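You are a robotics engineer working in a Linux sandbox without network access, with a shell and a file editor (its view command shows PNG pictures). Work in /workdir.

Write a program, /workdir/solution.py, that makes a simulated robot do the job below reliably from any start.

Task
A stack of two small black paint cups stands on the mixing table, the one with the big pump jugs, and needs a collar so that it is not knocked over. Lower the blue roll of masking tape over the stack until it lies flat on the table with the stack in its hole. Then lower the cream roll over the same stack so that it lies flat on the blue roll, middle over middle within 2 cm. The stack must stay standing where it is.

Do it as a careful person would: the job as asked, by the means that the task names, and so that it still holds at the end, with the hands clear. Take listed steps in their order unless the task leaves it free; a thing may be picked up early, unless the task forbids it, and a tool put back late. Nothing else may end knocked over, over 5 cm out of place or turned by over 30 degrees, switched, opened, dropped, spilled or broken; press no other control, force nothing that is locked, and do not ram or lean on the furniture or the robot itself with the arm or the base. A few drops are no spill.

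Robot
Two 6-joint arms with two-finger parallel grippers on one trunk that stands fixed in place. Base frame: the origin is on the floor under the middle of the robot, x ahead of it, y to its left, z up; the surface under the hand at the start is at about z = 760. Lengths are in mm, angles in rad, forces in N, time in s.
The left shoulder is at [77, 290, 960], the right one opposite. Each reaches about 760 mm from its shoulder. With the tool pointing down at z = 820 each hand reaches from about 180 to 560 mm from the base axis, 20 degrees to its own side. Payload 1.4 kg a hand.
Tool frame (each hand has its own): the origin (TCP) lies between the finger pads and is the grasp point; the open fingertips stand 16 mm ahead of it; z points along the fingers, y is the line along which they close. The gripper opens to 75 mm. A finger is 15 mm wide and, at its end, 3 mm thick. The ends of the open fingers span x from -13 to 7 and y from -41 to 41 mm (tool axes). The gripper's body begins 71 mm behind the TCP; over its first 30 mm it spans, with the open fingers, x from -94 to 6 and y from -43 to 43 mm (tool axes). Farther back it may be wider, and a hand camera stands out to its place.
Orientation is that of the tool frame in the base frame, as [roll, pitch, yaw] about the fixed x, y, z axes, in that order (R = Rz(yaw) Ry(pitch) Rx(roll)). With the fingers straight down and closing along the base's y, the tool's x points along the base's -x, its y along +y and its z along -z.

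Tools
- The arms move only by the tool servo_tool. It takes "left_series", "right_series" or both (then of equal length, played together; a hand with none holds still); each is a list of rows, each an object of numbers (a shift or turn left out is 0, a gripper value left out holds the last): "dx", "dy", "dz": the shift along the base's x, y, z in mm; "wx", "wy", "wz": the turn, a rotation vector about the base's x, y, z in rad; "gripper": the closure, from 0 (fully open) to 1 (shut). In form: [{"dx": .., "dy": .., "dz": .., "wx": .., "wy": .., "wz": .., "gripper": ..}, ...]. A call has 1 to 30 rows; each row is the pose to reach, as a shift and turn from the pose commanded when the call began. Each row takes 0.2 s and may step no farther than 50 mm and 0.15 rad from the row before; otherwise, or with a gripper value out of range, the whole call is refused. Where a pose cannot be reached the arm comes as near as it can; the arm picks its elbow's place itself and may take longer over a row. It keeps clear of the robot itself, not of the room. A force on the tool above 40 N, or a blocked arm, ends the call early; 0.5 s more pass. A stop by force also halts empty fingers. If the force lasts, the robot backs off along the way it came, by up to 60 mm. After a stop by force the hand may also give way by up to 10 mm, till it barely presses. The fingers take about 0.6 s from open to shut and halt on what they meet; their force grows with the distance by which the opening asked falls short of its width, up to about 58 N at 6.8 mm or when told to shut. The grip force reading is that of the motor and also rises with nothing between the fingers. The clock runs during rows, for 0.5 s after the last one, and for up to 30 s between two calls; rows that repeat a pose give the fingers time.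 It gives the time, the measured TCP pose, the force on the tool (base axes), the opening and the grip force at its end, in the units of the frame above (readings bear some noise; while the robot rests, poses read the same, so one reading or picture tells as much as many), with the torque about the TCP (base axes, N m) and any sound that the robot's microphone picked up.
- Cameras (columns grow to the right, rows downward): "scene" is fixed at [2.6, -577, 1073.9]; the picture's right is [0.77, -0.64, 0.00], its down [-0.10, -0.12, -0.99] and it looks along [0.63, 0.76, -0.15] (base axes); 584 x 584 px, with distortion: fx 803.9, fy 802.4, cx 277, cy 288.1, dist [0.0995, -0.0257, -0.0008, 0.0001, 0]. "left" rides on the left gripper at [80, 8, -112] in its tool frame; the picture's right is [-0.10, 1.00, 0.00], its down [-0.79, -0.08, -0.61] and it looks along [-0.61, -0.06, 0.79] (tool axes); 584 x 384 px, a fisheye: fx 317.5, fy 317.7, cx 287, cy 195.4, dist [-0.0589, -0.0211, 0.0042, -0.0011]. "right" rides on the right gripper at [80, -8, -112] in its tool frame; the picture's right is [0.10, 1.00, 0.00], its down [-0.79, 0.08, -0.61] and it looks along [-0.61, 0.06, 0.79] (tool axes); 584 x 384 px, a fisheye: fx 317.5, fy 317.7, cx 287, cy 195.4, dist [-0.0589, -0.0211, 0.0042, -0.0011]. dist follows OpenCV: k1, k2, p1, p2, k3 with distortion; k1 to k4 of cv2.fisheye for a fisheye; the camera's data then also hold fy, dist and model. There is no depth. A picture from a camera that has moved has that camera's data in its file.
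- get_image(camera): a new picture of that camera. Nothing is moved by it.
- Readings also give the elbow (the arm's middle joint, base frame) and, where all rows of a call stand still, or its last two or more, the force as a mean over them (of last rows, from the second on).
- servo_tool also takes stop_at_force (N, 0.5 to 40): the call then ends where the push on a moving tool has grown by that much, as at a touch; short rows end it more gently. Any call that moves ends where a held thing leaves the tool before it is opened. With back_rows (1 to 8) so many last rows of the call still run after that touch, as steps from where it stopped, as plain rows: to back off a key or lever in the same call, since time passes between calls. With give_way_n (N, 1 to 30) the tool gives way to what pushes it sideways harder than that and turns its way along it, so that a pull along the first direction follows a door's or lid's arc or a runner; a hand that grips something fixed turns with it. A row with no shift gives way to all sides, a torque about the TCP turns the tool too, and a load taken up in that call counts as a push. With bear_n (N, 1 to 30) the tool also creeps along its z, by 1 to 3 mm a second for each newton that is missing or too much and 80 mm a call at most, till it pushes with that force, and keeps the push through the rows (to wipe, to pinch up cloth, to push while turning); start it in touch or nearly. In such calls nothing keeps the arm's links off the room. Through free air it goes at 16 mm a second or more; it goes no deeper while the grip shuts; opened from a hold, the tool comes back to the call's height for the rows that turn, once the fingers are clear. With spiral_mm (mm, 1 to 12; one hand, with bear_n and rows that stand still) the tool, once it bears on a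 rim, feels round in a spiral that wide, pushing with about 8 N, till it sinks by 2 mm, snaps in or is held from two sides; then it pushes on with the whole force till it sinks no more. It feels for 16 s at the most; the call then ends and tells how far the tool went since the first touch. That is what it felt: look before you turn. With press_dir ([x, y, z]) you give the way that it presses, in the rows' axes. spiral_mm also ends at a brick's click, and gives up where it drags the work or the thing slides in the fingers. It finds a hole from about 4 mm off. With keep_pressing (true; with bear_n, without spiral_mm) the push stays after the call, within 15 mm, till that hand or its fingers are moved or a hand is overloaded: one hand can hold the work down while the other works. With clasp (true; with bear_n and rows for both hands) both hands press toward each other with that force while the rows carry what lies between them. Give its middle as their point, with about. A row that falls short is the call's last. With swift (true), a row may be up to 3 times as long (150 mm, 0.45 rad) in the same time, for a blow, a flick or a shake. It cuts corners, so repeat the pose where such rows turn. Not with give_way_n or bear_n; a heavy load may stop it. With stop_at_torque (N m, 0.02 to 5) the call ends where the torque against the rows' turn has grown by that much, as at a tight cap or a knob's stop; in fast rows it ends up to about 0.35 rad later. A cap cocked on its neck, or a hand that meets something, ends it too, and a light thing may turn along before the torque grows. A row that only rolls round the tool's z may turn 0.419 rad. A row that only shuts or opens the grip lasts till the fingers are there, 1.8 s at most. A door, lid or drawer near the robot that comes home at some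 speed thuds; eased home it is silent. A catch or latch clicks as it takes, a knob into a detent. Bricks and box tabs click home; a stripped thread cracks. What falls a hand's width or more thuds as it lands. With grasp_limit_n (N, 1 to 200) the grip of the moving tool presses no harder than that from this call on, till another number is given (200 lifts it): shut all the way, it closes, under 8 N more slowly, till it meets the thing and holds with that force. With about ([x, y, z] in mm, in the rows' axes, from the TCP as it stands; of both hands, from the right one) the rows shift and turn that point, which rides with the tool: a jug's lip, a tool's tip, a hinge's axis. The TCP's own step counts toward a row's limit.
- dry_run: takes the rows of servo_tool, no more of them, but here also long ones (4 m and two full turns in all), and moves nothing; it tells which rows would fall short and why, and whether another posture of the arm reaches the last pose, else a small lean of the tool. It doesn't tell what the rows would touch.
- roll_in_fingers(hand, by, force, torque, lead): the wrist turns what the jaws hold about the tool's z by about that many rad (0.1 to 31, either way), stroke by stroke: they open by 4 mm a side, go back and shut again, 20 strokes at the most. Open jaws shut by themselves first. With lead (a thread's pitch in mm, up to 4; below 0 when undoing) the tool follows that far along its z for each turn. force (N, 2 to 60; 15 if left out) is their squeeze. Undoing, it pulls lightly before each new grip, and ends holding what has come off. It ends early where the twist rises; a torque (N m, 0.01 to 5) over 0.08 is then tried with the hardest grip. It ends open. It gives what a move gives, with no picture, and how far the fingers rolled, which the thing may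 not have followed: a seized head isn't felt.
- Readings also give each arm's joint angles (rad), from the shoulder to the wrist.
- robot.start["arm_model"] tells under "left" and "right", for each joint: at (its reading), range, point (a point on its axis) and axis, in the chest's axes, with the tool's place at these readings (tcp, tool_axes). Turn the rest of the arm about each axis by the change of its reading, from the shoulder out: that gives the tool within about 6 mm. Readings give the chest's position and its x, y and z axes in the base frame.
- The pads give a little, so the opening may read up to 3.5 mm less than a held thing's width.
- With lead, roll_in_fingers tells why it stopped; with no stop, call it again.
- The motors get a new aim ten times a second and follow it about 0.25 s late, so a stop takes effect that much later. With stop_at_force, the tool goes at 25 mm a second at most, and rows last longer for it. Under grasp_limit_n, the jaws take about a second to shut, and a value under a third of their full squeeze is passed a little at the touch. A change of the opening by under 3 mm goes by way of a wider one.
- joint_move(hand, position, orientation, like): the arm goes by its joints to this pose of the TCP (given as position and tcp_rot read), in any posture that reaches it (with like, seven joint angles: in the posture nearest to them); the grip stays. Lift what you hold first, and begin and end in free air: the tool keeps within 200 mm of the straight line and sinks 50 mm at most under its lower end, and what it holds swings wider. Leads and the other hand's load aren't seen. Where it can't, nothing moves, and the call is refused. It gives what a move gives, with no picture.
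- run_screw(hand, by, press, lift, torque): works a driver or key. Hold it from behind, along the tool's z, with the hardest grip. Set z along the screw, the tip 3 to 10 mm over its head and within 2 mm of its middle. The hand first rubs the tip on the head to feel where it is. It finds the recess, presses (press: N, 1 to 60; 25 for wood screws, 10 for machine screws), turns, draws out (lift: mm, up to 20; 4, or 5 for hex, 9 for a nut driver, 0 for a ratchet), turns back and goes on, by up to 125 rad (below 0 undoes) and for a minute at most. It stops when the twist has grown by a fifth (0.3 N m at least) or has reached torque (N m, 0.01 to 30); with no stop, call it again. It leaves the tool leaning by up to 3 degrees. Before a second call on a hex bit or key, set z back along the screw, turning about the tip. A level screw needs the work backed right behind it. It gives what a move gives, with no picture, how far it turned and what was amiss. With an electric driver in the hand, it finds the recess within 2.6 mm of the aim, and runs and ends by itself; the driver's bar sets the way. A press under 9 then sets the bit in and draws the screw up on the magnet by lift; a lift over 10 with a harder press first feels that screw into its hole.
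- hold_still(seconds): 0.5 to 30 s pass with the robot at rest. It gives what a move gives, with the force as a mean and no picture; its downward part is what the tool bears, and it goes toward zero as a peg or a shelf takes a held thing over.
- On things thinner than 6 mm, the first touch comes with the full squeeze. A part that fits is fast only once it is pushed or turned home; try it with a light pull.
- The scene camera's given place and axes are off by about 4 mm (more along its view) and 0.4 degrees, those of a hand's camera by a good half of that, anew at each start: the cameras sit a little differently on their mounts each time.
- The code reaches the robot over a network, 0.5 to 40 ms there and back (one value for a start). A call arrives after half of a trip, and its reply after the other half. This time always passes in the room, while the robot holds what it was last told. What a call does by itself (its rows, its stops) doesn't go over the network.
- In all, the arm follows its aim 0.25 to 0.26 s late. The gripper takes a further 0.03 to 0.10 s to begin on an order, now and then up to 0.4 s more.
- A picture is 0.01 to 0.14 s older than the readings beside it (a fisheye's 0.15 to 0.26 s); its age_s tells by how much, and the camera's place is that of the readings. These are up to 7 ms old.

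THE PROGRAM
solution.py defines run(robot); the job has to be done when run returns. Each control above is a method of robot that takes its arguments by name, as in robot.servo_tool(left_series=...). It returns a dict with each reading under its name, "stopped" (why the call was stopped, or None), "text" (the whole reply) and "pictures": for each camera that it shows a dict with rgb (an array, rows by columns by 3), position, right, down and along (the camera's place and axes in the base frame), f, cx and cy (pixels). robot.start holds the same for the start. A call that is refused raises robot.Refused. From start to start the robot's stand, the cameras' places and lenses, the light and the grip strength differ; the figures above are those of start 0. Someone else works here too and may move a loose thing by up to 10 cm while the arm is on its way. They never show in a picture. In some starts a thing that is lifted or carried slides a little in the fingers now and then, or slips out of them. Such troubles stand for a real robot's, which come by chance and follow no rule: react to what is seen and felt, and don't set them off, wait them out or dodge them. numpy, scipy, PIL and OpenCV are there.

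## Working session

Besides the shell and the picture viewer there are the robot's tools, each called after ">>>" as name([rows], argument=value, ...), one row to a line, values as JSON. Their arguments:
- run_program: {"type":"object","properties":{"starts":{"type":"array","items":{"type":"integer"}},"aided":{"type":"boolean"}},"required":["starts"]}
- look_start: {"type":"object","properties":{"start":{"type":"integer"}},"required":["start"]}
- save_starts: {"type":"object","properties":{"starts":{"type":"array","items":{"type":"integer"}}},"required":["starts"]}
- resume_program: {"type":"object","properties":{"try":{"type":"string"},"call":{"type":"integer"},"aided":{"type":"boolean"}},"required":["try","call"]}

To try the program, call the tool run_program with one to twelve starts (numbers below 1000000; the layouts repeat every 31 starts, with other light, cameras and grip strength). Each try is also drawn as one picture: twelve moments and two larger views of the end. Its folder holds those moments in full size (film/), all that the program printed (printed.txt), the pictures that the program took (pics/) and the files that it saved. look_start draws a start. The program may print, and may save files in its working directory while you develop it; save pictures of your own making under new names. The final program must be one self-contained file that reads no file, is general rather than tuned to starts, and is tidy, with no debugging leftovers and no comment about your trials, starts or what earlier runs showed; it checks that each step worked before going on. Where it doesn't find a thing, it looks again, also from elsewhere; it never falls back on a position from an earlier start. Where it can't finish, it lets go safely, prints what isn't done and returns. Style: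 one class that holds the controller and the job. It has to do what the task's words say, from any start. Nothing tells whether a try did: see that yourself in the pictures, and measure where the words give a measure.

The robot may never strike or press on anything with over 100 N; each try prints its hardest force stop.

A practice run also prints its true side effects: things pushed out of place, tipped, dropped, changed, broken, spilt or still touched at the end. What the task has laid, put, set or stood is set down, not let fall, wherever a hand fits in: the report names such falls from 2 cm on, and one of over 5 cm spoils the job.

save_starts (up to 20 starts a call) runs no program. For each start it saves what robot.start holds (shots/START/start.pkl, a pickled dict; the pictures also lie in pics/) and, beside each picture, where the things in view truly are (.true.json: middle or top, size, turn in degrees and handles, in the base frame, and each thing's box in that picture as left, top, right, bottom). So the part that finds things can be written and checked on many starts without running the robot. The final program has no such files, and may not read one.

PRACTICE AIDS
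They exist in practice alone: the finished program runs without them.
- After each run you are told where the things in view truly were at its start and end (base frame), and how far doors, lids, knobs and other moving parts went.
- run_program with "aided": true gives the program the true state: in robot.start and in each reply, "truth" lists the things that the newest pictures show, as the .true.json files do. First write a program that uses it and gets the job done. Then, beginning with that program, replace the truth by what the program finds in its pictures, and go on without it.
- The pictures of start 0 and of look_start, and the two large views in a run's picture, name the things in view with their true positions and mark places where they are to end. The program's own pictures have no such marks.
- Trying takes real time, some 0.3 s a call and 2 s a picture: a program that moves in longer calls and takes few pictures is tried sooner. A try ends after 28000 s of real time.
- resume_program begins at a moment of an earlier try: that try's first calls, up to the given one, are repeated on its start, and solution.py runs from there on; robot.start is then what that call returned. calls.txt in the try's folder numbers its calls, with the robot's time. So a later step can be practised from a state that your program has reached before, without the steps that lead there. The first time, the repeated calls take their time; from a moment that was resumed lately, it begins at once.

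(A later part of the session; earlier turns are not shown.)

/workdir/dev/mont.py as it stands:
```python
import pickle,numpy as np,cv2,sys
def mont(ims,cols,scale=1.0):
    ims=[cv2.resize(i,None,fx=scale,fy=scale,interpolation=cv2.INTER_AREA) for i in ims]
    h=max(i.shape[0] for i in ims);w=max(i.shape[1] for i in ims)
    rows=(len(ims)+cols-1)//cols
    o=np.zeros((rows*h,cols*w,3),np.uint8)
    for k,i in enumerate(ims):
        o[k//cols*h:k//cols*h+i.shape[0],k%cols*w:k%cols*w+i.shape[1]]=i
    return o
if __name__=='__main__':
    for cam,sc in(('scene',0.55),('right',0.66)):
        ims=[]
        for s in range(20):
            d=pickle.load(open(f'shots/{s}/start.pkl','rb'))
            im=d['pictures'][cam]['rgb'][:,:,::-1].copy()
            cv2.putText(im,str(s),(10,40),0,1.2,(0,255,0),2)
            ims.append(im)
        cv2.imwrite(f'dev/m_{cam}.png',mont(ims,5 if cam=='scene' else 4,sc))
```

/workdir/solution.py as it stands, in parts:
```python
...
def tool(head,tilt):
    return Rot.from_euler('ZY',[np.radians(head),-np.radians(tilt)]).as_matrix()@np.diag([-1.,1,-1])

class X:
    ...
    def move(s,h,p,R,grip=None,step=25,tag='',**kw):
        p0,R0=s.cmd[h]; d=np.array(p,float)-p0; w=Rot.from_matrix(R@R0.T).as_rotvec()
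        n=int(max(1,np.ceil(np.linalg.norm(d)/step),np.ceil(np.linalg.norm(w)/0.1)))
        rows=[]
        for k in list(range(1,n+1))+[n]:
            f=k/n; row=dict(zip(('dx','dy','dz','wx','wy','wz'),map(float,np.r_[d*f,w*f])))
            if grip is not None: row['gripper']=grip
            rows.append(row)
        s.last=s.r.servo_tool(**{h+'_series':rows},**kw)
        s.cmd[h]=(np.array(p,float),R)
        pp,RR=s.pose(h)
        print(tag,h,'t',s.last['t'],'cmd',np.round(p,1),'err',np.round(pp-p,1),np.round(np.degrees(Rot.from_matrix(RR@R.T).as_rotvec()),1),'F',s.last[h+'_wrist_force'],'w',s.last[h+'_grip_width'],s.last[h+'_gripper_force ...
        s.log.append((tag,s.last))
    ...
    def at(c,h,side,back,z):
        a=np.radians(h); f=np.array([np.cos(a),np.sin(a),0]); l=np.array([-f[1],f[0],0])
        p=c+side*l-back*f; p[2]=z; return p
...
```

View /workdir/dev/show.png

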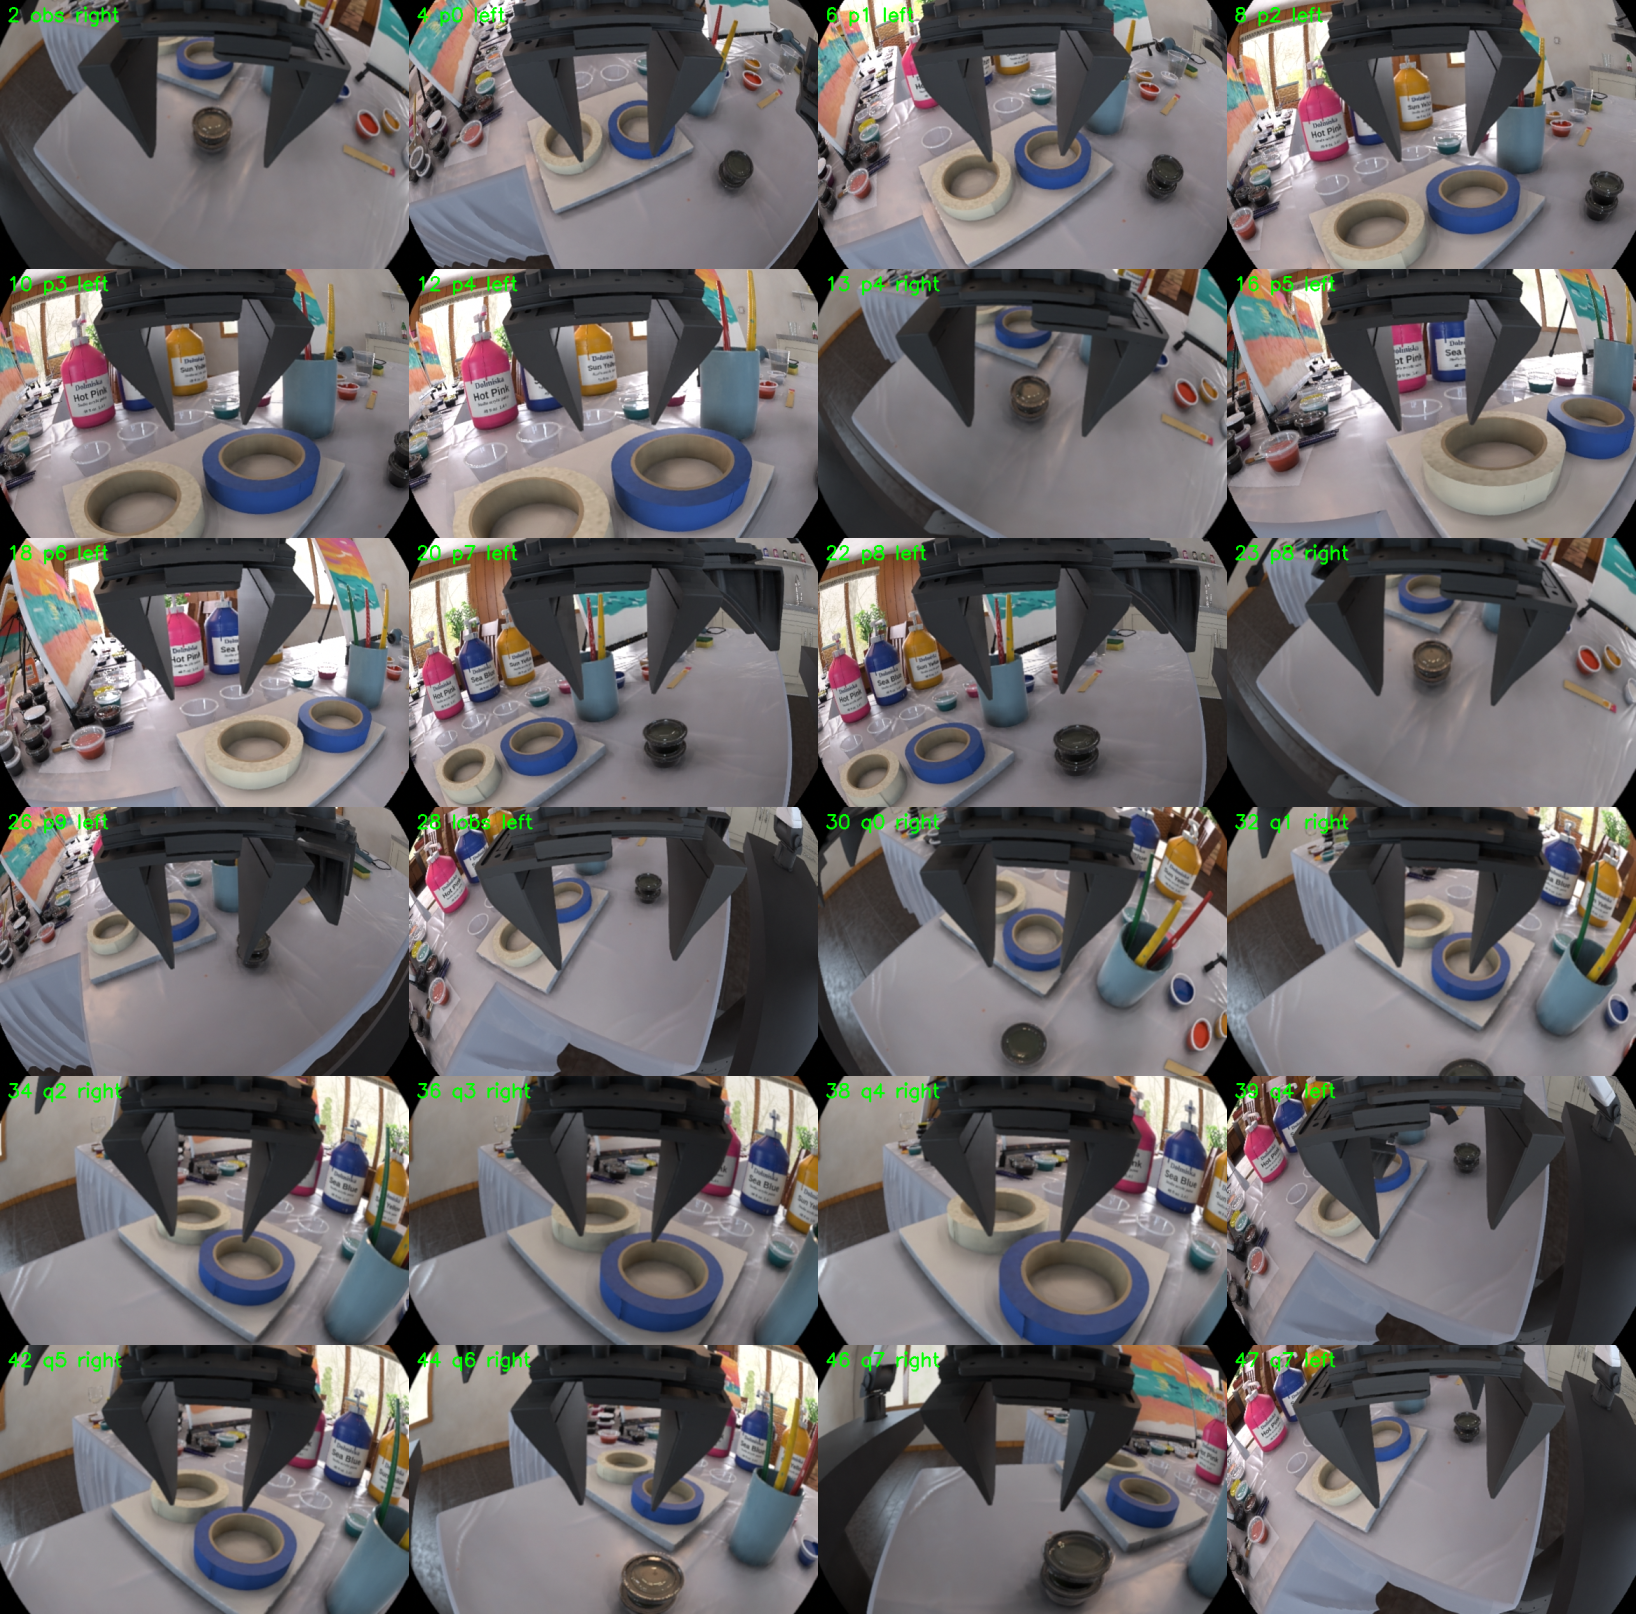

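```bash
cd /workdir; cat > dev/ov.py <<'E'
import pickle,sys,cv2,numpy as np
from mont import mont
def proj(p,P):
    A=np.array([p['right'],p['down'],p['along']]); q=(P-p['position'])@A.T; k=p['dist']
    if p['model']=='fisheye':
        r=np.hypot(q[:,0],q[:,1]); th=np.arctan2(r,q[:,2]); s=th*(1+k[0]*th**2+k[1]*th**4+k[2]*th**6+k[3]*th**8)/r
        x,y=q[:,0]*s,q[:,1]*s
    else:
        x,y=q[:,0]/q[:,2],q[:,1]/q[:,2]; r2=x*x+y*y; s=1+k[0]*r2+k[1]*r2**2+k[4]*r2**3
        x,y=x*s+2*k[2]*x*y+k[3]*(r2+2*x*x),y*s+k[2]*(r2+2*y*y)+2*k[3]*x*y
    return np.c_[p['cx']+p['f']*x,p['cy']+p['fy']*y]
def circ(c,r,z,n=60):
    a=np.linspace(0,2*np.pi,n); return np.c_[c[0]+r*np.cos(a),c[1]+r*np.sin(a),np.full(n,z)]
if __name__=='__main__':
    L=pickle.load(open('runs/004_start2/log.pkl','rb'))
    ims=[]
    for k in (6,12,20,32,38,46):
        p=list(L[k][1]['pictures'].values())[0]
        im=p['rgb'][:,:,::-1].copy()
        for c,r,z in [((540,-10),56,801),((540,-10),38,801),((570,110),56,801),((570,110),38,801),((390,-100),29,810),((390,-100),29,785)]:
            for u in proj(p,circ(c,r,z)): cv2.circle(im,(int(round(u[0])),int(round(u[1]))),1,(0,255,0),-1)
        ims.append(im[::-1,::-1])
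    cv2.imwrite('dev/show.png',mont(ims,3,1))
E
python3 dev/ov.py
```

```text
(no output)
```

View /workdir/dev/show.png

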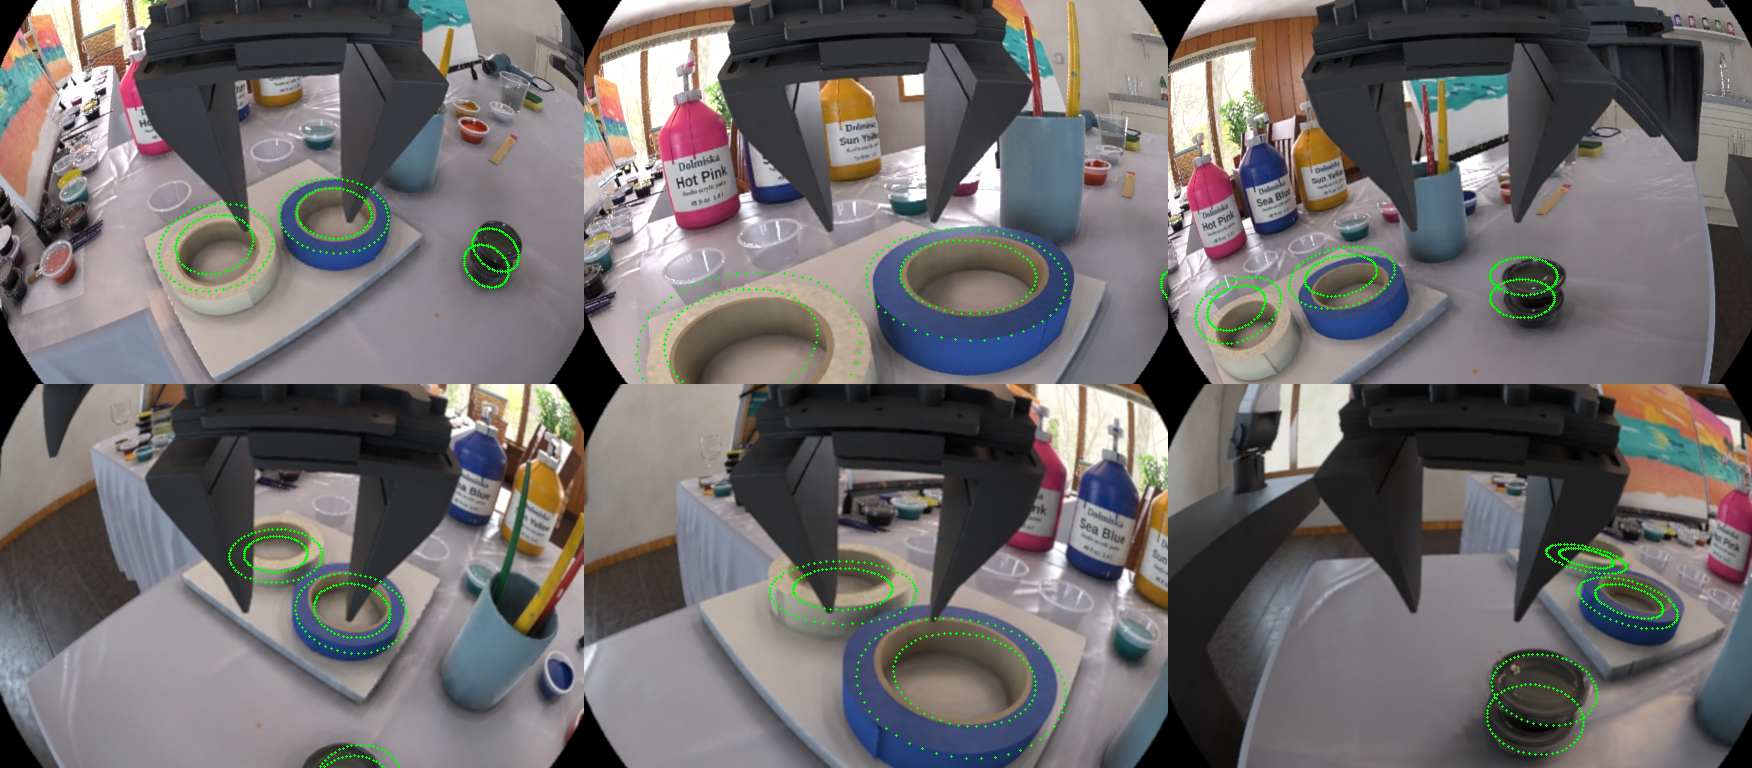

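```bash
cd /workdir; cat > dev/ch.py <<'E'
import pickle,sys,cv2,numpy as np
from mont import mont
L=pickle.load(open('runs/004_start2/log.pkl','rb'))
ims=[]
def g(k): return list(L[k][1]['pictures'].values())[0]['rgb'][::-1,::-1]
for im in (g(8)[220:384,110:430],g(36)[140:340,140:460]):
    l=np.log(cv2.GaussianBlur(im.astype(np.float32),(0,0),0.7)+8)
    y=(l[...,0]+l[...,1])/2-l[...,2]; gr=l[...,1]-l[...,0]
    for a in (im[...,::-1],128+y*350,128+gr*900):
        a=np.clip(a,0,255).astype(np.uint8)
        if a.ndim==2: a=cv2.cvtColor(a,cv2.COLOR_GRAY2BGR)
        ims.append(cv2.resize(a,None,fx=1.6,fy=1.6,interpolation=cv2.INTER_CUBIC))
for im in (g(20)[245:340,300:450],g(46)[250:384,260:470],g(2)[140:235,230:380]):
    ims.append(cv2.resize((255*(im[...,::-1]/255.)**0.7).astype(np.uint8),(512,324),interpolation=cv2.INTER_CUBIC))
cv2.imwrite('dev/show.png',mont(ims,3,1))
E
python3 dev/ch.py
```

```text
(no output)
```

View /workdir/dev/show.png

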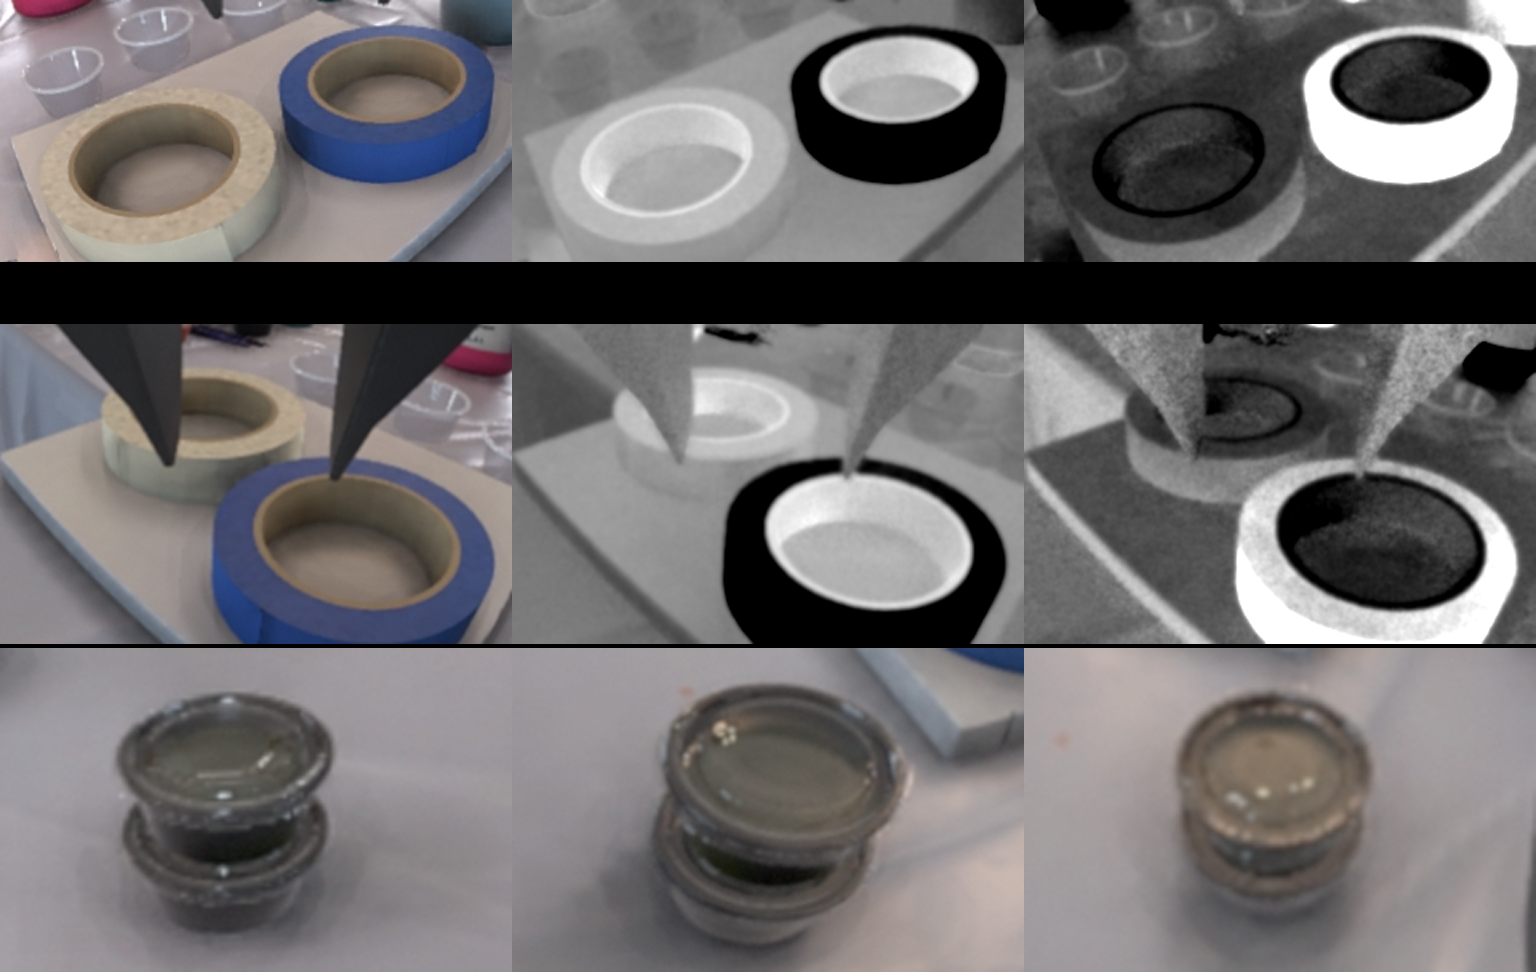

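```bash
cd /workdir; cat > dev/vis0.py <<'E'
import pickle,sys,cv2,numpy as np
from types import SimpleNamespace as NS
from scipy.spatial.transform import Rotation as Rot
from scipy.ndimage import map_coordinates
from mont import mont
UP=np.array([0,0,1.])
YEL=np.array([.5,.5,-1]); CRM=np.array([-.5,1.5,-1]); DARK=-np.ones(3)/3; CORE=np.array([1,-.3,-1.])
D=dict(ro=56,ri=38,rc=41,rl=29,zl0=21.5,zl1=24,rf=19.5)
def circles(kind):
    if kind=='stack':
        return [(D['rl'],25+D['zl1'],DARK,1,.15,'o'),(D['rl'],25+D['zl0'],DARK,1,.15,'o'),(D['rl'],D['zl1'],DARK,1,.15,'o'),(D['rl'],D['zl0'],DARK,1,.15,'o'),(D['rf'],.5,DARK,1,.15,'o')]
    w,c=(-YEL,.3) if kind=='blue' else (CRM,.06)
    return [(D['ro'],25,w,1,c,'o'),(D['ro'],0,w,1,c,'o'),(D['rc'],25,YEL if kind=='blue' else CORE,1,.3 if kind=='blue' else .1,'m'),(D['ri'],0,-YEL,-1,.08,'o')]
def inside(kind,c,n,P):
    d=P-c; z=d@n; r2=(d*d).sum(-1)-z*z
    if kind=='stack':
        zz=z%25; R=np.where(zz>D['zl0'],D['rl'],D['rf']+zz*.25)
        return (z>0)&(z<25+D['zl1'])&(r2<R*R)
    return (z>0)&(z<25)&(r2<D['ro']**2)&(r2>D['ri']**2)
def in_hand(q,w,m=2):
    s=16-q[...,2]; y=np.abs(q[...,1])-w/2
    f=(s>-m)&(s<80)&(y>-m)&(y<m+3+.1*s+.003*s*s)&(q[...,0]<7+m)&(q[...,0]>-8-m-.7*s-.006*np.maximum(s-30,0)**2*3)
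    return f|((s>=72)&(s<260)&(np.abs(q[...,1])<62)&(q[...,0]<12)&(q[...,0]>-96))
def mkview(p,rd=None,cam=None):
    v=NS(p=p,o=np.array(p['position'],float),A=np.array([p['right'],p['down'],p['along']],float),cam=cam)
    v.L=np.log(cv2.GaussianBlur(p['rgb'].astype(np.float32),(0,0),.7)+8)
    v.hand=None
    if cam in('left','right'):
        t=np.array(rd[cam+'_position']); R=Rot.from_euler('xyz',rd[cam+'_tcp_rot']).as_matrix()
        v.tcp,v.R=t,R; v.hand=(v.A@(t-v.o),v.A@R,rd[cam+'_grip_width'])
    return v
def proj(p,q):
    k=p['dist']
    if p['model']=='fisheye':
        r=np.hypot(q[...,0],q[...,1])+1e-9; th=np.arctan2(r,q[...,2]); t=th*th; s=th*(1+t*(k[0]+t*(k[1]+t*(k[2]+t*k[3]))))/r
        x,y=q[...,0]*s,q[...,1]*s
    else:
        x,y=q[...,0]/q[...,2],q[...,1]/q[...,2]; r2=x*x+y*y; s=1+k[0]*r2+k[1]*r2**2+k[4]*r2**3
        x,y=x*s+2*k[2]*x*y+k[3]*(r2+2*x*x),y*s+k[2]*(r2+2*y*y)+2*k[3]*x*y
    return np.stack([p['cx']+p['f']*x,p['cy']+p['fy']*y],-1)
def samples(v,o,A,kind,c,n,bodies):
    u=np.cross(n,[0,1,0.]); u/=np.linalg.norm(u); w=np.cross(n,u)
    out=[]
    for ci,(r,z,col,sg,con,typ) in enumerate(circles(kind)):
        a=np.linspace(0,2*np.pi,int(r*1.6),endpoint=False)[:,None]
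        rad=np.cos(a)*u+np.sin(a)*w; tan=np.cross(n,rad)
        P=c+z*n+r*rad
        Q=P+(sg*rad*1.0 if typ=='o' else n*.5)
        d=o-Q; d/=np.linalg.norm(d,axis=1)[:,None]
        ts=np.r_[np.arange(.5,12,1.),np.arange(12,130,3.)]
        ray=Q[:,None]+d[:,None]*ts[None,:,None]
        ok=np.ones(len(P),bool)
        for k2,c2,n2 in bodies: ok&=~inside(k2,c2,n2,ray).any(1)
        if typ=='o': ok&=~inside(kind,c,n,Q[:,None]-d[:,None]*ts[None,:,None]).any(1)
        q=(P-o)@A.T
        if v.hand is not None:
            t,R,wd=v.hand
            e=q/np.linalg.norm(q,axis=1)[:,None]; tt=np.arange(70,170,2.)
            ok&=~(in_hand((e[:,None]*tt[None,:,None]-t)@R,wd)&(tt[None]<np.linalg.norm(q,axis=1)[:,None])).any(1)
        uv=proj(v.p,q); tv=proj(v.p,q+.5*tan@A.T)-uv; rv=proj(v.p,q+.5*rad@A.T)-uv
        nv=np.c_[-tv[:,1],tv[:,0]]/np.linalg.norm(tv,axis=1)[:,None]; nv*=np.sign((nv*rv).sum(1))[:,None]
        H,W=v.L.shape[:2]
        ok&=(q[:,2]>10)&(uv[:,0]>4)&(uv[:,0]<W-5)&(uv[:,1]>4)&(uv[:,1]<H-5)
        if v.p['model']=='fisheye': ok&=np.hypot(uv[:,0]-v.p['cx'],uv[:,1]-v.p['cy'])<285
        out.append((ci,P[ok],uv[ok],nv[ok],col,con))
    return out
def find(v,uv,nv,col,con,reach):
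    s=np.arange(-reach-1,reach+1.01,.5)
    pts=(uv[:,None]+nv[:,None]*s[None,:,None]).astype(np.float32)
    prof=cv2.remap(v.L,pts[...,0],pts[...,1],cv2.INTER_LINEAR,borderMode=cv2.BORDER_REPLICATE)@col
    g=prof[:,:-4]-prof[:,4:]; s=s[2:-2]
    pk=np.zeros_like(g); m=(g[:,1:-1]>=g[:,:-2])&(g[:,1:-1]>g[:,2:]); pk[:,1:-1]=np.where(m,np.minimum(g[:,1:-1],2*con),0)
    sc=pk*np.exp(-.5*(s/reach)**2)
    i=np.clip(sc.argmax(1),1,len(s)-2); j=np.arange(len(i))
    a,b,c=g[j,i-1],g[j,i],g[j,i+1]
    off=s[i]+.25*np.clip((a-c)/np.minimum(a-2*b+c,-1e-6),-1,1)
    return off,np.clip(pk[j,i]/con-.3,0,1)
def campose(v,x):
    Rd=Rot.from_rotvec(np.radians(x[3:6])).as_matrix(); piv=v.tcp if v.hand is not None else v.o
    return piv+x[:3]+Rd@(v.o-piv),v.A@Rd.T
def fitcam(v,bodies,sig,x=None,reaches=(16,16,12,12,8,8,5,3,3,2,2)):
    x=np.zeros(6) if x is None else x.copy()
    for reach in reaches:
        o,A=campose(v,x); M=[]
        for k,c,n in bodies:
            for ci,P,uv,nv,col,con in samples(v,o,A,k,c,n,bodies):
                if len(P):
                    off,w=find(v,uv,nv,col,con,reach); M.append((k,ci,P,uv+nv*off[:,None],nv,w))
        P,T,N,W=[np.concatenate([m[i] for m in M]) for i in (2,3,4,5)]
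        def res(x):
            o,A=campose(v,x); return ((proj(v.p,(P-o)@A.T)-T)*N).sum(1)
        for it in range(4):
            r=res(x); J=np.stack([(res(x+e*.01)-r)/.01 for e in np.eye(6)],1)
            w=W/(1+(r/(reach*.35))**2)/(max(1,reach*.5)**2*2)
            H=J.T@(J*w[:,None])+np.diag(1/sig**2); x=x-np.linalg.solve(H,J.T@(w*r)+x/sig**2)
    r=res(x); i=0; st={}
    for k,ci,P_,T_,N_,w in M:
        st[(k,ci)]=(r[i:i+len(w)],w,P_); i+=len(w)
    return x,np.sqrt(np.diag(np.linalg.inv(H))),st,(T,W,r)
def truth(T):
    rolls=sorted({tuple(t['centre']) for t in T if t['name']=='masking tape'},key=lambda c:c[1])
    S=[t['centre'] for t in T if t['name']=='small cup of olive paint'][0]
    return [('blue',np.array([*rolls[0][:2],776.]),UP),('cream',np.array([*rolls[1][:2],776.]),UP),('stack',np.array([*S[:2],760.]),UP)]
if __name__=='__main__':
    np.set_printoptions(precision=1,suppress=True,linewidth=200)
    L=pickle.load(open('runs/004_start2/log.pkl','rb'))
    B=truth(L[0][1]['truth']); ims=[]; out=[]
    for k,(tag,r) in enumerate(L):
        if 't' in r: rd=r
        for c,p in r['pictures'].items():
            if c=='scene': continue
            v=mkview(p,rd,c)
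            x,sd,st,(T,W,rr)=fitcam(v,B,np.array([8,8,8,4,4,4.]))
            out.append((c,k,rd[c+'_joint angles'],v.tcp,v.R,x,sd))
            print(k,tag,c,x,'toolrot',v.R.T@x[3:],'sd',sd,'inl %.2f'%((W>0.3)&(abs(rr)<1)).mean())
            im=p['rgb'][:,:,::-1].copy()
            for u,w,e in zip(T,W,rr):
                if w>0: im[int(round(u[1])),int(round(u[0]))]=(0,255,0) if abs(e)<1 else (0,0,255)
            if k in (6,12,20,32,38,46): ims.append(im[::-1,::-1])
    pickle.dump(out,open('dev/err.pkl','wb'))
    cv2.imwrite('dev/show.png',mont(ims,3,1))
E
time python3 dev/vis0.py | sort -k3,3 -s
```

```text
0 start left [-0.5  2.4  4.9  1.7 -1.8 -2.6] toolrot [-1.7 -1.8  2.6] sd [2.6 4.2 2.6 0.6 0.5 0.5] inl 0.60
4 p0 left [ 1.6  1.8  3.4  1.6 -1.9 -2.4] toolrot [-2.1 -1.4  2.5] sd [1.6 1.8 1.2 0.4 0.4 0.3] inl 0.65
6 p1 left [ 1.9 -0.2  1.5  2.1 -1.7 -2.5] toolrot [-2.  -0.5  3.1] sd [0.8 0.9 0.8 0.3 0.3 0.2] inl 0.64
8 p2 left [ 1.  -1.4  1.   2.6 -1.9 -1.4] toolrot [-1.8 -0.1  3. ] sd [0.5 0.4 0.4 0.2 0.2 0.2] inl 0.66
10 p3 left [ 1.7 -0.9  1.   2.8 -2.5 -0.4] toolrot [-2.8 -0.4  2.5] sd [0.3 0.2 0.2 0.1 0.2 0.1] inl 0.76
12 p4 left [ 1.9 -1.   0.8  2.7 -2.5 -0.7] toolrot [-2.5 -0.5  2.7] sd [0.3 0.2 0.2 0.1 0.2 0.2] inl 0.76
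16 p5 left [ 0.1 -2.   0.6  3.  -1.8 -1. ] toolrot [-2.3 -0.7  2.8] sd [0.5 0.3 0.3 0.1 0.2 0.2] inl 0.60
18 p6 left [-0.6 -1.8  1.6  3.1 -1.9 -0.9] toolrot [-2.4 -0.7  2.8] sd [1.  0.4 0.9 0.2 0.3 0.3] inl 0.66
20 p7 left [ 2.1  0.7  3.   2.1 -2.8 -0.9] toolrot [-2.4 -0.3  2.7] sd [0.6 1.2 0.6 0.2 0.2 0.3] inl 0.74
22 p8 left [ 2.   1.   3.5  2.1 -2.9 -0.9] toolrot [-2.4 -0.4  2.7] sd [0.6 1.2 0.6 0.2 0.2 0.3] inl 0.75
26 p9 left [ 0.6  1.   2.6  1.3 -2.5 -2.3] toolrot [-1.6 -1.9  2.6] sd [1.  3.1 2.3 0.3 0.4 0.4] inl 0.74
28 lobs left [ 4.8 -0.1  3.   1.9 -1.7 -3.3] toolrot [-2.5  0.7  3.3] sd [3.3 3.  2.8 0.6 0.5 0.5] inl 0.70
39 q4 left [ 5.3  0.9  2.1  1.7 -1.9 -3.3] toolrot [-2.5  0.4  3.3] sd [3.4 3.2 3.1 0.6 0.6 0.5] inl 0.65
47 q7 left [ 6.   1.   3.   1.7 -1.7 -3.3] toolrot [-2.4  0.5  3.3] sd [3.2 2.9 2.5 0.5 0.5 0.5] inl 0.71
0 start right [ 6.5  4.6 20.1 -3.9  5.   2.2] toolrot [ 3.9  5.  -2.2] sd [2.2 3.  2.5 0.9 0.7 0.2] inl 0.78
2 obs right [ 1.7  0.2 25.7 -3.6  5.3  0.8] toolrot [ 1.6  6.2 -0.9] sd [2.5 4.8 2.4 1.  0.8 2.5] inl 0.93
13 p4 right [ 0.2 -0.4 24.1 -3.8  4.6  1.3] toolrot [ 2.   5.6 -1.3] sd [2.8 5.4 2.6 1.1 1.  2.7] inl 0.81
23 p8 right [-11.9  -5.3  17.4  -1.5   1.3  -0.2] toolrot [1.  1.7 0.1] sd [4.7 5.8 3.9 1.2 1.5 2.8] inl 0.80
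30 q0 right [14.8  0.9 14.2 -2.5  6.4  2.8] toolrot [-1.1  6.8 -2.7] sd [1.7 2.  1.1 0.6 0.6 0.1] inl 0.68
32 q1 right [ 5.8 -5.2 -0.3 -2.1  3.3  2. ] toolrot [-0.4  3.9 -2. ] sd [1.3 0.9 1.8 0.4 0.6 0.2] inl 0.66
34 q2 right [ 1.5 -5.  -4.6 -2.9  2.1  2.7] toolrot [-0.3  3.4 -2.9] sd [0.7 0.8 1.  0.2 0.4 0.3] inl 0.77
36 q3 right [ 2.4 -5.2 -6.1 -2.9  1.8  2.6] toolrot [-0.2  3.1 -3. ] sd [0.4 0.4 0.5 0.2 0.3 0.2] inl 0.76
38 q4 right [ 2.7 -5.3 -7.1 -3.   1.6  2.9] toolrot [-0.1  3.  -3.3] sd [0.2 0.2 0.3 0.1 0.2 0.1] inl 0.78
42 q5 right [ 3.3 -6.4 -5.1 -2.8  2.2  2.5] toolrot [-0.3  3.4 -2.7] sd [0.6 0.6 0.8 0.2 0.4 0.2] inl 0.73
44 q6 right [-0.4 -8.6  1.5 -3.   2.5  2.2] toolrot [-0.4  3.8 -2.3] sd [0.7 0.5 1.2 0.2 0.4 0.1] inl 0.65
46 q7 right [ 0.3 -8.4  3.4 -2.2  2.5  2.9] toolrot [-2.9  2.9 -1.7] sd [0.4 0.7 0.9 0.3 0.2 0.1] inl 0.59
real	0m13.555s
user	0m13.056s
sys	0m0.279s
```

```bash
cd /workdir; cat > dev/dims.py <<'E'
from vis0 import *
import json,collections
np.set_printoptions(precision=2,suppress=True,linewidth=200)
acc=collections.defaultdict(list); X=[]; ims=[]
for s in range(40):
    d=pickle.load(open(f'shots/{s}/start.pkl','rb'))
    T=sum([json.load(open(f'shots/{s}/pics/000_{c}.true.json'))['things'] for c in('scene','right','left')],[])
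    B=truth(T); v=mkview(d['pictures']['scene'])
    x,sd,st,(TT,W,rr)=fitcam(v,B,np.array([4,4,4,.4,.4,.4]),reaches=(12,8,5,3,2,2))
    X.append(x)
    for key,(r,w,P) in st.items():
        c=[b[1] for b in B if b[0]==key[0]][0]
        f=(v.o-c)[:2]; f/=np.linalg.norm(f); e=(P-c)[:,:2]; e/=np.linalg.norm(e,axis=1)[:,None]
        ang=np.degrees(np.arccos(np.clip(e@f,-1,1))); mm=np.linalg.norm(P-v.o,axis=1)/v.p['f']
        for a,rr_,ww,m in zip(ang,r,w,mm): acc[key+(int(a//30),)].append((-rr_*m,ww))
    if s in (7,10,16,0,18,4):
        o,A=campose(v,x); c=proj(v.p,(B[2][1]+[0,0,25]-o)@A.T).astype(int)
        im=cv2.resize((255*(v.p['rgb'][c[1]-50:c[1]+50,c[0]-50:c[0]+50,::-1]/255.)**.6).astype(np.uint8),None,fx=5,fy=5,interpolation=cv2.INTER_CUBIC)
        for ci,P,uv,nv,col,con in samples(v,o,A,*B[2],B):
            for u in uv: cv2.circle(im,tuple(np.round((u-c+50+.5)*5-.5).astype(int)),2,(0,255,0),-1)
        ims.append(im)
cv2.imwrite('dev/show.png',mont(ims,3,1))
print(np.std(X,0),np.mean(X,0))
for key in sorted({k[:2] for k in acc}):
    o=[]
    for b in range(6):
        a=np.array(acc.get(key+(b,),[]))
        o.append('%5.2f(%.2f)'%(np.median(a[a[:,1]>.3,0]),(a[:,1]>.3).mean()) if len(a)>20 and (a[:,1]>.3).any() else '    -      ')
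    print(key,*o)
E
time python3 dev/dims.py
```

```text
[2.95 2.93 2.15 0.19 0.23 0.19] [-0.71 -0.67  0.51  0.03 -0.04  0.02]
('blue', 0)     -           -       -0.15(0.86) -0.47(0.81) -0.55(0.81) -0.57(0.82)
('blue', 1) -0.39(0.91) -0.41(0.89) -0.42(0.91)  0.08(0.92)     -           -      
('blue', 2)  0.45(0.94)  0.46(0.93)  0.38(0.92)  0.25(0.91)  0.19(0.89)  0.12(0.89)
('blue', 3)     -           -           -        0.11(0.77)  0.26(0.89)  0.29(0.90)
('cream', 0)     -           -        0.46(0.76)  0.26(0.76)  0.13(0.70)  0.05(0.68)
('cream', 1)  0.01(0.52)  0.08(0.54) -0.01(0.41)  0.54(0.29)     -           -      
('cream', 2)  0.08(0.96) -0.00(0.94) -0.07(0.96) -0.13(0.96) -0.28(0.93) -0.37(0.95)
('cream', 3)     -           -           -        0.22(0.74)  0.30(0.90)  0.35(0.92)
('stack', 0)     -           -        0.07(0.42) -0.89(0.11) -1.65(0.23) -1.64(0.22)
('stack', 1)     -       -0.10(0.88) -0.39(0.78) -0.50(0.32)     -           -      
('stack', 2)     -           -        0.04(0.53) -1.30(0.12) -0.88(0.09)     -      
('stack', 3)     -       -0.29(0.89) -0.53(0.78) -0.75(0.45)     -           -      
('stack', 4)  0.18(0.95)  0.22(0.96) -0.29(0.88)  0.39(0.91)     -           -      
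real	0m10.843s
user	0m10.615s
sys	0m0.297s
```

View /workdir/dev/show.png

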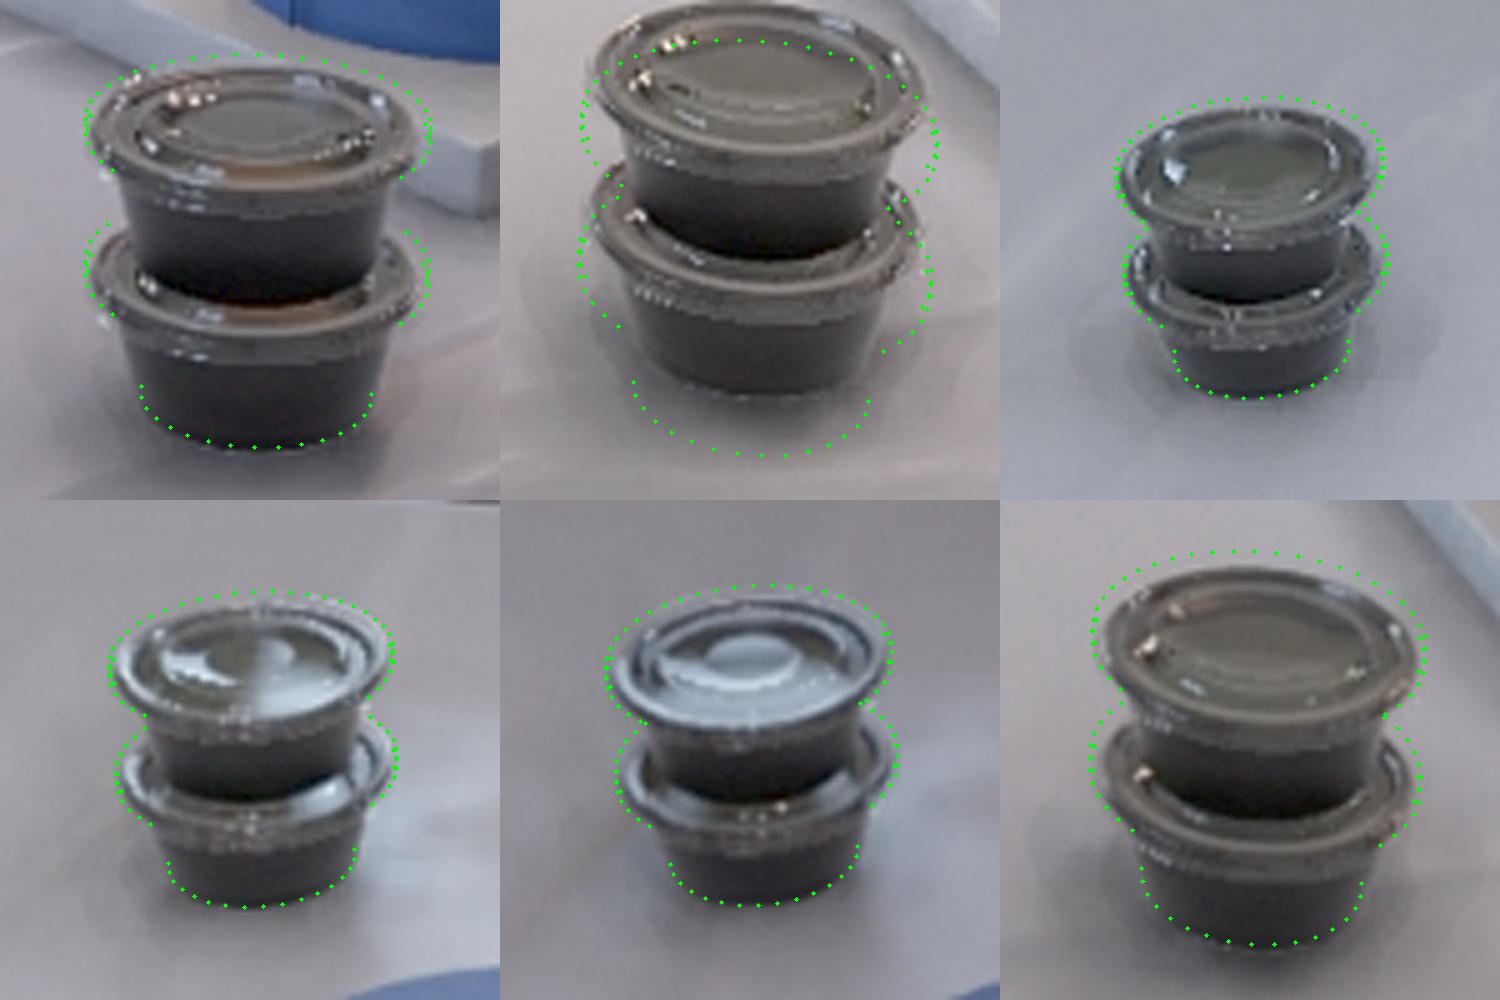

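```bash
cd /workdir; python3 - <<'E'
s=open('solution.py').read()
a=s.index("    try:\n")
s=s[:a]+'''    try:
        x.move('right',np.array([250,-300,960]),tool(0,10),tag='park')
        for h,c,hd,z in (('left',S,-50,900),('right',S,30,900)):
            p=at(c,hd,47,0,z); R=tool(hd,33)
            x.move(h,p+[0,0,30],R,tag='go'); x.move(h,p,R,tag='go')
            a=np.radians(hd); f=np.array([np.cos(a),np.sin(a),0]); l=np.array([-f[1],f[0],0])
            for nm,ax in (('z',np.array([0,0,-1.])),('f',f),('l',l)):
                for d in (3,6,9,12,15,12,9,6,3,0,-3,-6,-9,-12,0):
                    x.move(h,p+d*ax,R,tag=f'{nm}{d}')
                    x.log[-1]=(x.log[-1][0],dict(x.log[-1][1],cmd=x.cmd[h],hand=h))
            r=robot.hold_still(seconds=2); print(r[h+'_position'],x.last[h+'_position'])
            x.move(h,np.array([250,300 if h=='left' else -300,960]),tool(0,10),tag='park')
    finally:
        pickle.dump(x.log,open('log.pkl','wb'))
'''
s=s.replace("print(tag,h,'t'","0 and print(tag,h,'t'")
open('solution.py','w').write(s)
E
```

```text
(no output)
```

>>> run_program(starts=[2,4], aided=true)

```text
start 2: the program ran to its end; ended at 105 s after 99 calls; force stops 0; side effects: none; picture: runs/005_start2/film.png
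truly, at the start (base frame, mm): masking tape middle [540.0, -10.0, 788.0], turned -90.0 degrees; mixing table top [615.0, -531.0, 760.0], turned -90.0 degrees; masking tape middle [570.0, 110.0, 788.0], turned -90.0 degrees; cup lid middle [390.0, -100.0, 809.0], turned -90.0 degrees; small cup of olive paint middle [390.0, -100.0, 796.0], turned -90.0 degrees; cup lid middle [390.0, -100.0, 784.0], turned -90.0 degrees; small cup of olive paint middle [390.0, -100.0, 771.0], turned -90.0 degrees; wide brush middle [533.0, -164.0, 873.0], turned -2.0 degrees; round brush middle [583.0, -137.0, 872.0], turned -122.0 degrees; flat brush middle [581.0, -194.0, 872.0], turned 119.0 degrees; brush pot middle [565.0, -165.0, 815.0], turned -90.0 degrees; small canvas middle [570.0, 50.0, 768.0], turned 0.0 degrees; stir stick middle [485.0, -390.0, 761.0], turned -88.0 degrees; mixing cup of blue paint middle [610.0, -280.0, 775.0], turned -12.0 degrees; mixing cup of coral paint middle [550.0, -360.0, 775.0], turned 67.0 degrees; cup lid middle [715.0, -130.0, 791.0], turned -167.0 degrees
truly, at the end (base frame, mm): masking tape middle [540.0, -10.0, 788.0], turned -90.0 degrees; masking tape middle [570.0, 110.0, 788.0], turned -90.0 degrees; cup lid middle [390.0, -100.0, 809.0], turned -90.0 degrees; small cup of olive paint middle [390.0, -100.0, 796.0], turned -90.0 degrees; small cup of olive paint middle [390.0, -100.0, 771.0], turned -90.0 degrees; stir stick middle [485.0, -390.0, 761.0], turned -88.0 degrees; wide brush middle [533.0, -164.0, 873.0], turned -2.0 degrees; mixing cup of coral paint middle [550.0, -360.0, 775.0], turned 67.0 degrees; flat brush middle [581.0, -194.0, 872.0], turned 119.0 degrees; brush pot middle [565.0, -165.0, 815.0],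 turned -90.0 degrees; round brush middle [583.0, -137.0, 872.0], turned -122.0 degrees; mixing cup of blue paint middle [610.0, -280.0, 775.0], turned -12.0 degrees; mixing cup of white paint middle [545.0, -520.0, 775.0], turned 179.0 degrees; mixing cup of yellow paint middle [605.0, -440.0, 775.0], turned -26.0 degrees; small canvas middle [570.0, 50.0, 768.0], turned 0.0 degrees
[424.9, -71.1, 903.0] [424.8, -71.2, 903.0]
[368.2, -60.6, 899.5] [368.3, -60.7, 899.4]

start 4: the program ran to its end; ended at 106 s after 99 calls; force stops 0; side effects: none; picture: runs/005_start4/film.png
truly, at the start (base frame, mm): masking tape middle [540.0, -60.0, 788.0], turned -90.0 degrees; mixing table top [615.0, -581.0, 760.0], turned -90.0 degrees; masking tape middle [570.0, 60.0, 788.0], turned -90.0 degrees; cup lid middle [390.0, -150.0, 809.0], turned -90.0 degrees; small cup of olive paint middle [390.0, -150.0, 796.0], turned -90.0 degrees; cup lid middle [390.0, -150.0, 784.0], turned -90.0 degrees; small cup of olive paint middle [390.0, -150.0, 771.0], turned -90.0 degrees; wide brush middle [533.0, -214.0, 873.0], turned -2.0 degrees; round brush middle [583.0, -187.0, 872.0], turned -122.0 degrees; flat brush middle [581.0, -244.0, 872.0], turned 119.0 degrees; brush pot middle [565.0, -215.0, 815.0], turned -90.0 degrees; small canvas middle [570.0, 0.0, 768.0], turned 0.0 degrees; stir stick middle [485.0, -440.0, 761.0], turned -88.0 degrees; mixing cup of blue paint middle [610.0, -330.0, 775.0], turned -12.0 degrees; mixing cup of coral paint middle [550.0, -410.0, 775.0], turned 67.0 degrees; cup lid middle [699.0, 258.0, 791.0], turned -132.0 degrees
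truly, at the end (base frame, mm): masking tape middle [540.0, -60.0, 788.0], turned -90.0 degrees; mixing table top [615.0, -581.0, 760.0], turned -90.0 degrees; masking tape middle [570.0, 60.0, 788.0], turned -90.0 degrees; cup lid middle [390.0, -150.0, 809.0], turned -90.0 degrees; small cup of olive paint middle [390.0, -150.0, 796.0], turned -90.0 degrees; cup lid middle [390.0, -150.0, 784.0], turned -90.0 degrees; small cup of olive paint middle [390.0, -150.0, 771.0], turned -90.0 degrees; wide brush middle [533.0, -214.0, 873.0], turned -2.0 degrees; stir stick middle [485.0, -440.0, 761.0], turned -88.0 degrees; flat brush middle [581.0, -244.0, 872.0], turned 119.0 degrees; brush pot middle [565.0, -215.0, 815.0], turned -90.0 degrees; round brush middle [583.0, -187.0, 872.0], turned -122.0 degrees; mixing cup of coral paint middle [550.0, -410.0, 775.0], turned 67.0 degrees; mixing cup of blue paint middle [610.0, -330.0, 775.0], turned -12.0 degrees; mixing cup of white paint middle [545.0, -570.0, 775.0], turned 179.0 degrees; mixing cup of yellow paint middle [605.0, -490.0, 775.0], turned -26.0 degrees
[424.2, -121.2, 902.7] [424.0, -121.4, 902.6]
[364.9, -110.9, 899.5] [364.9, -110.9, 899.5]
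```

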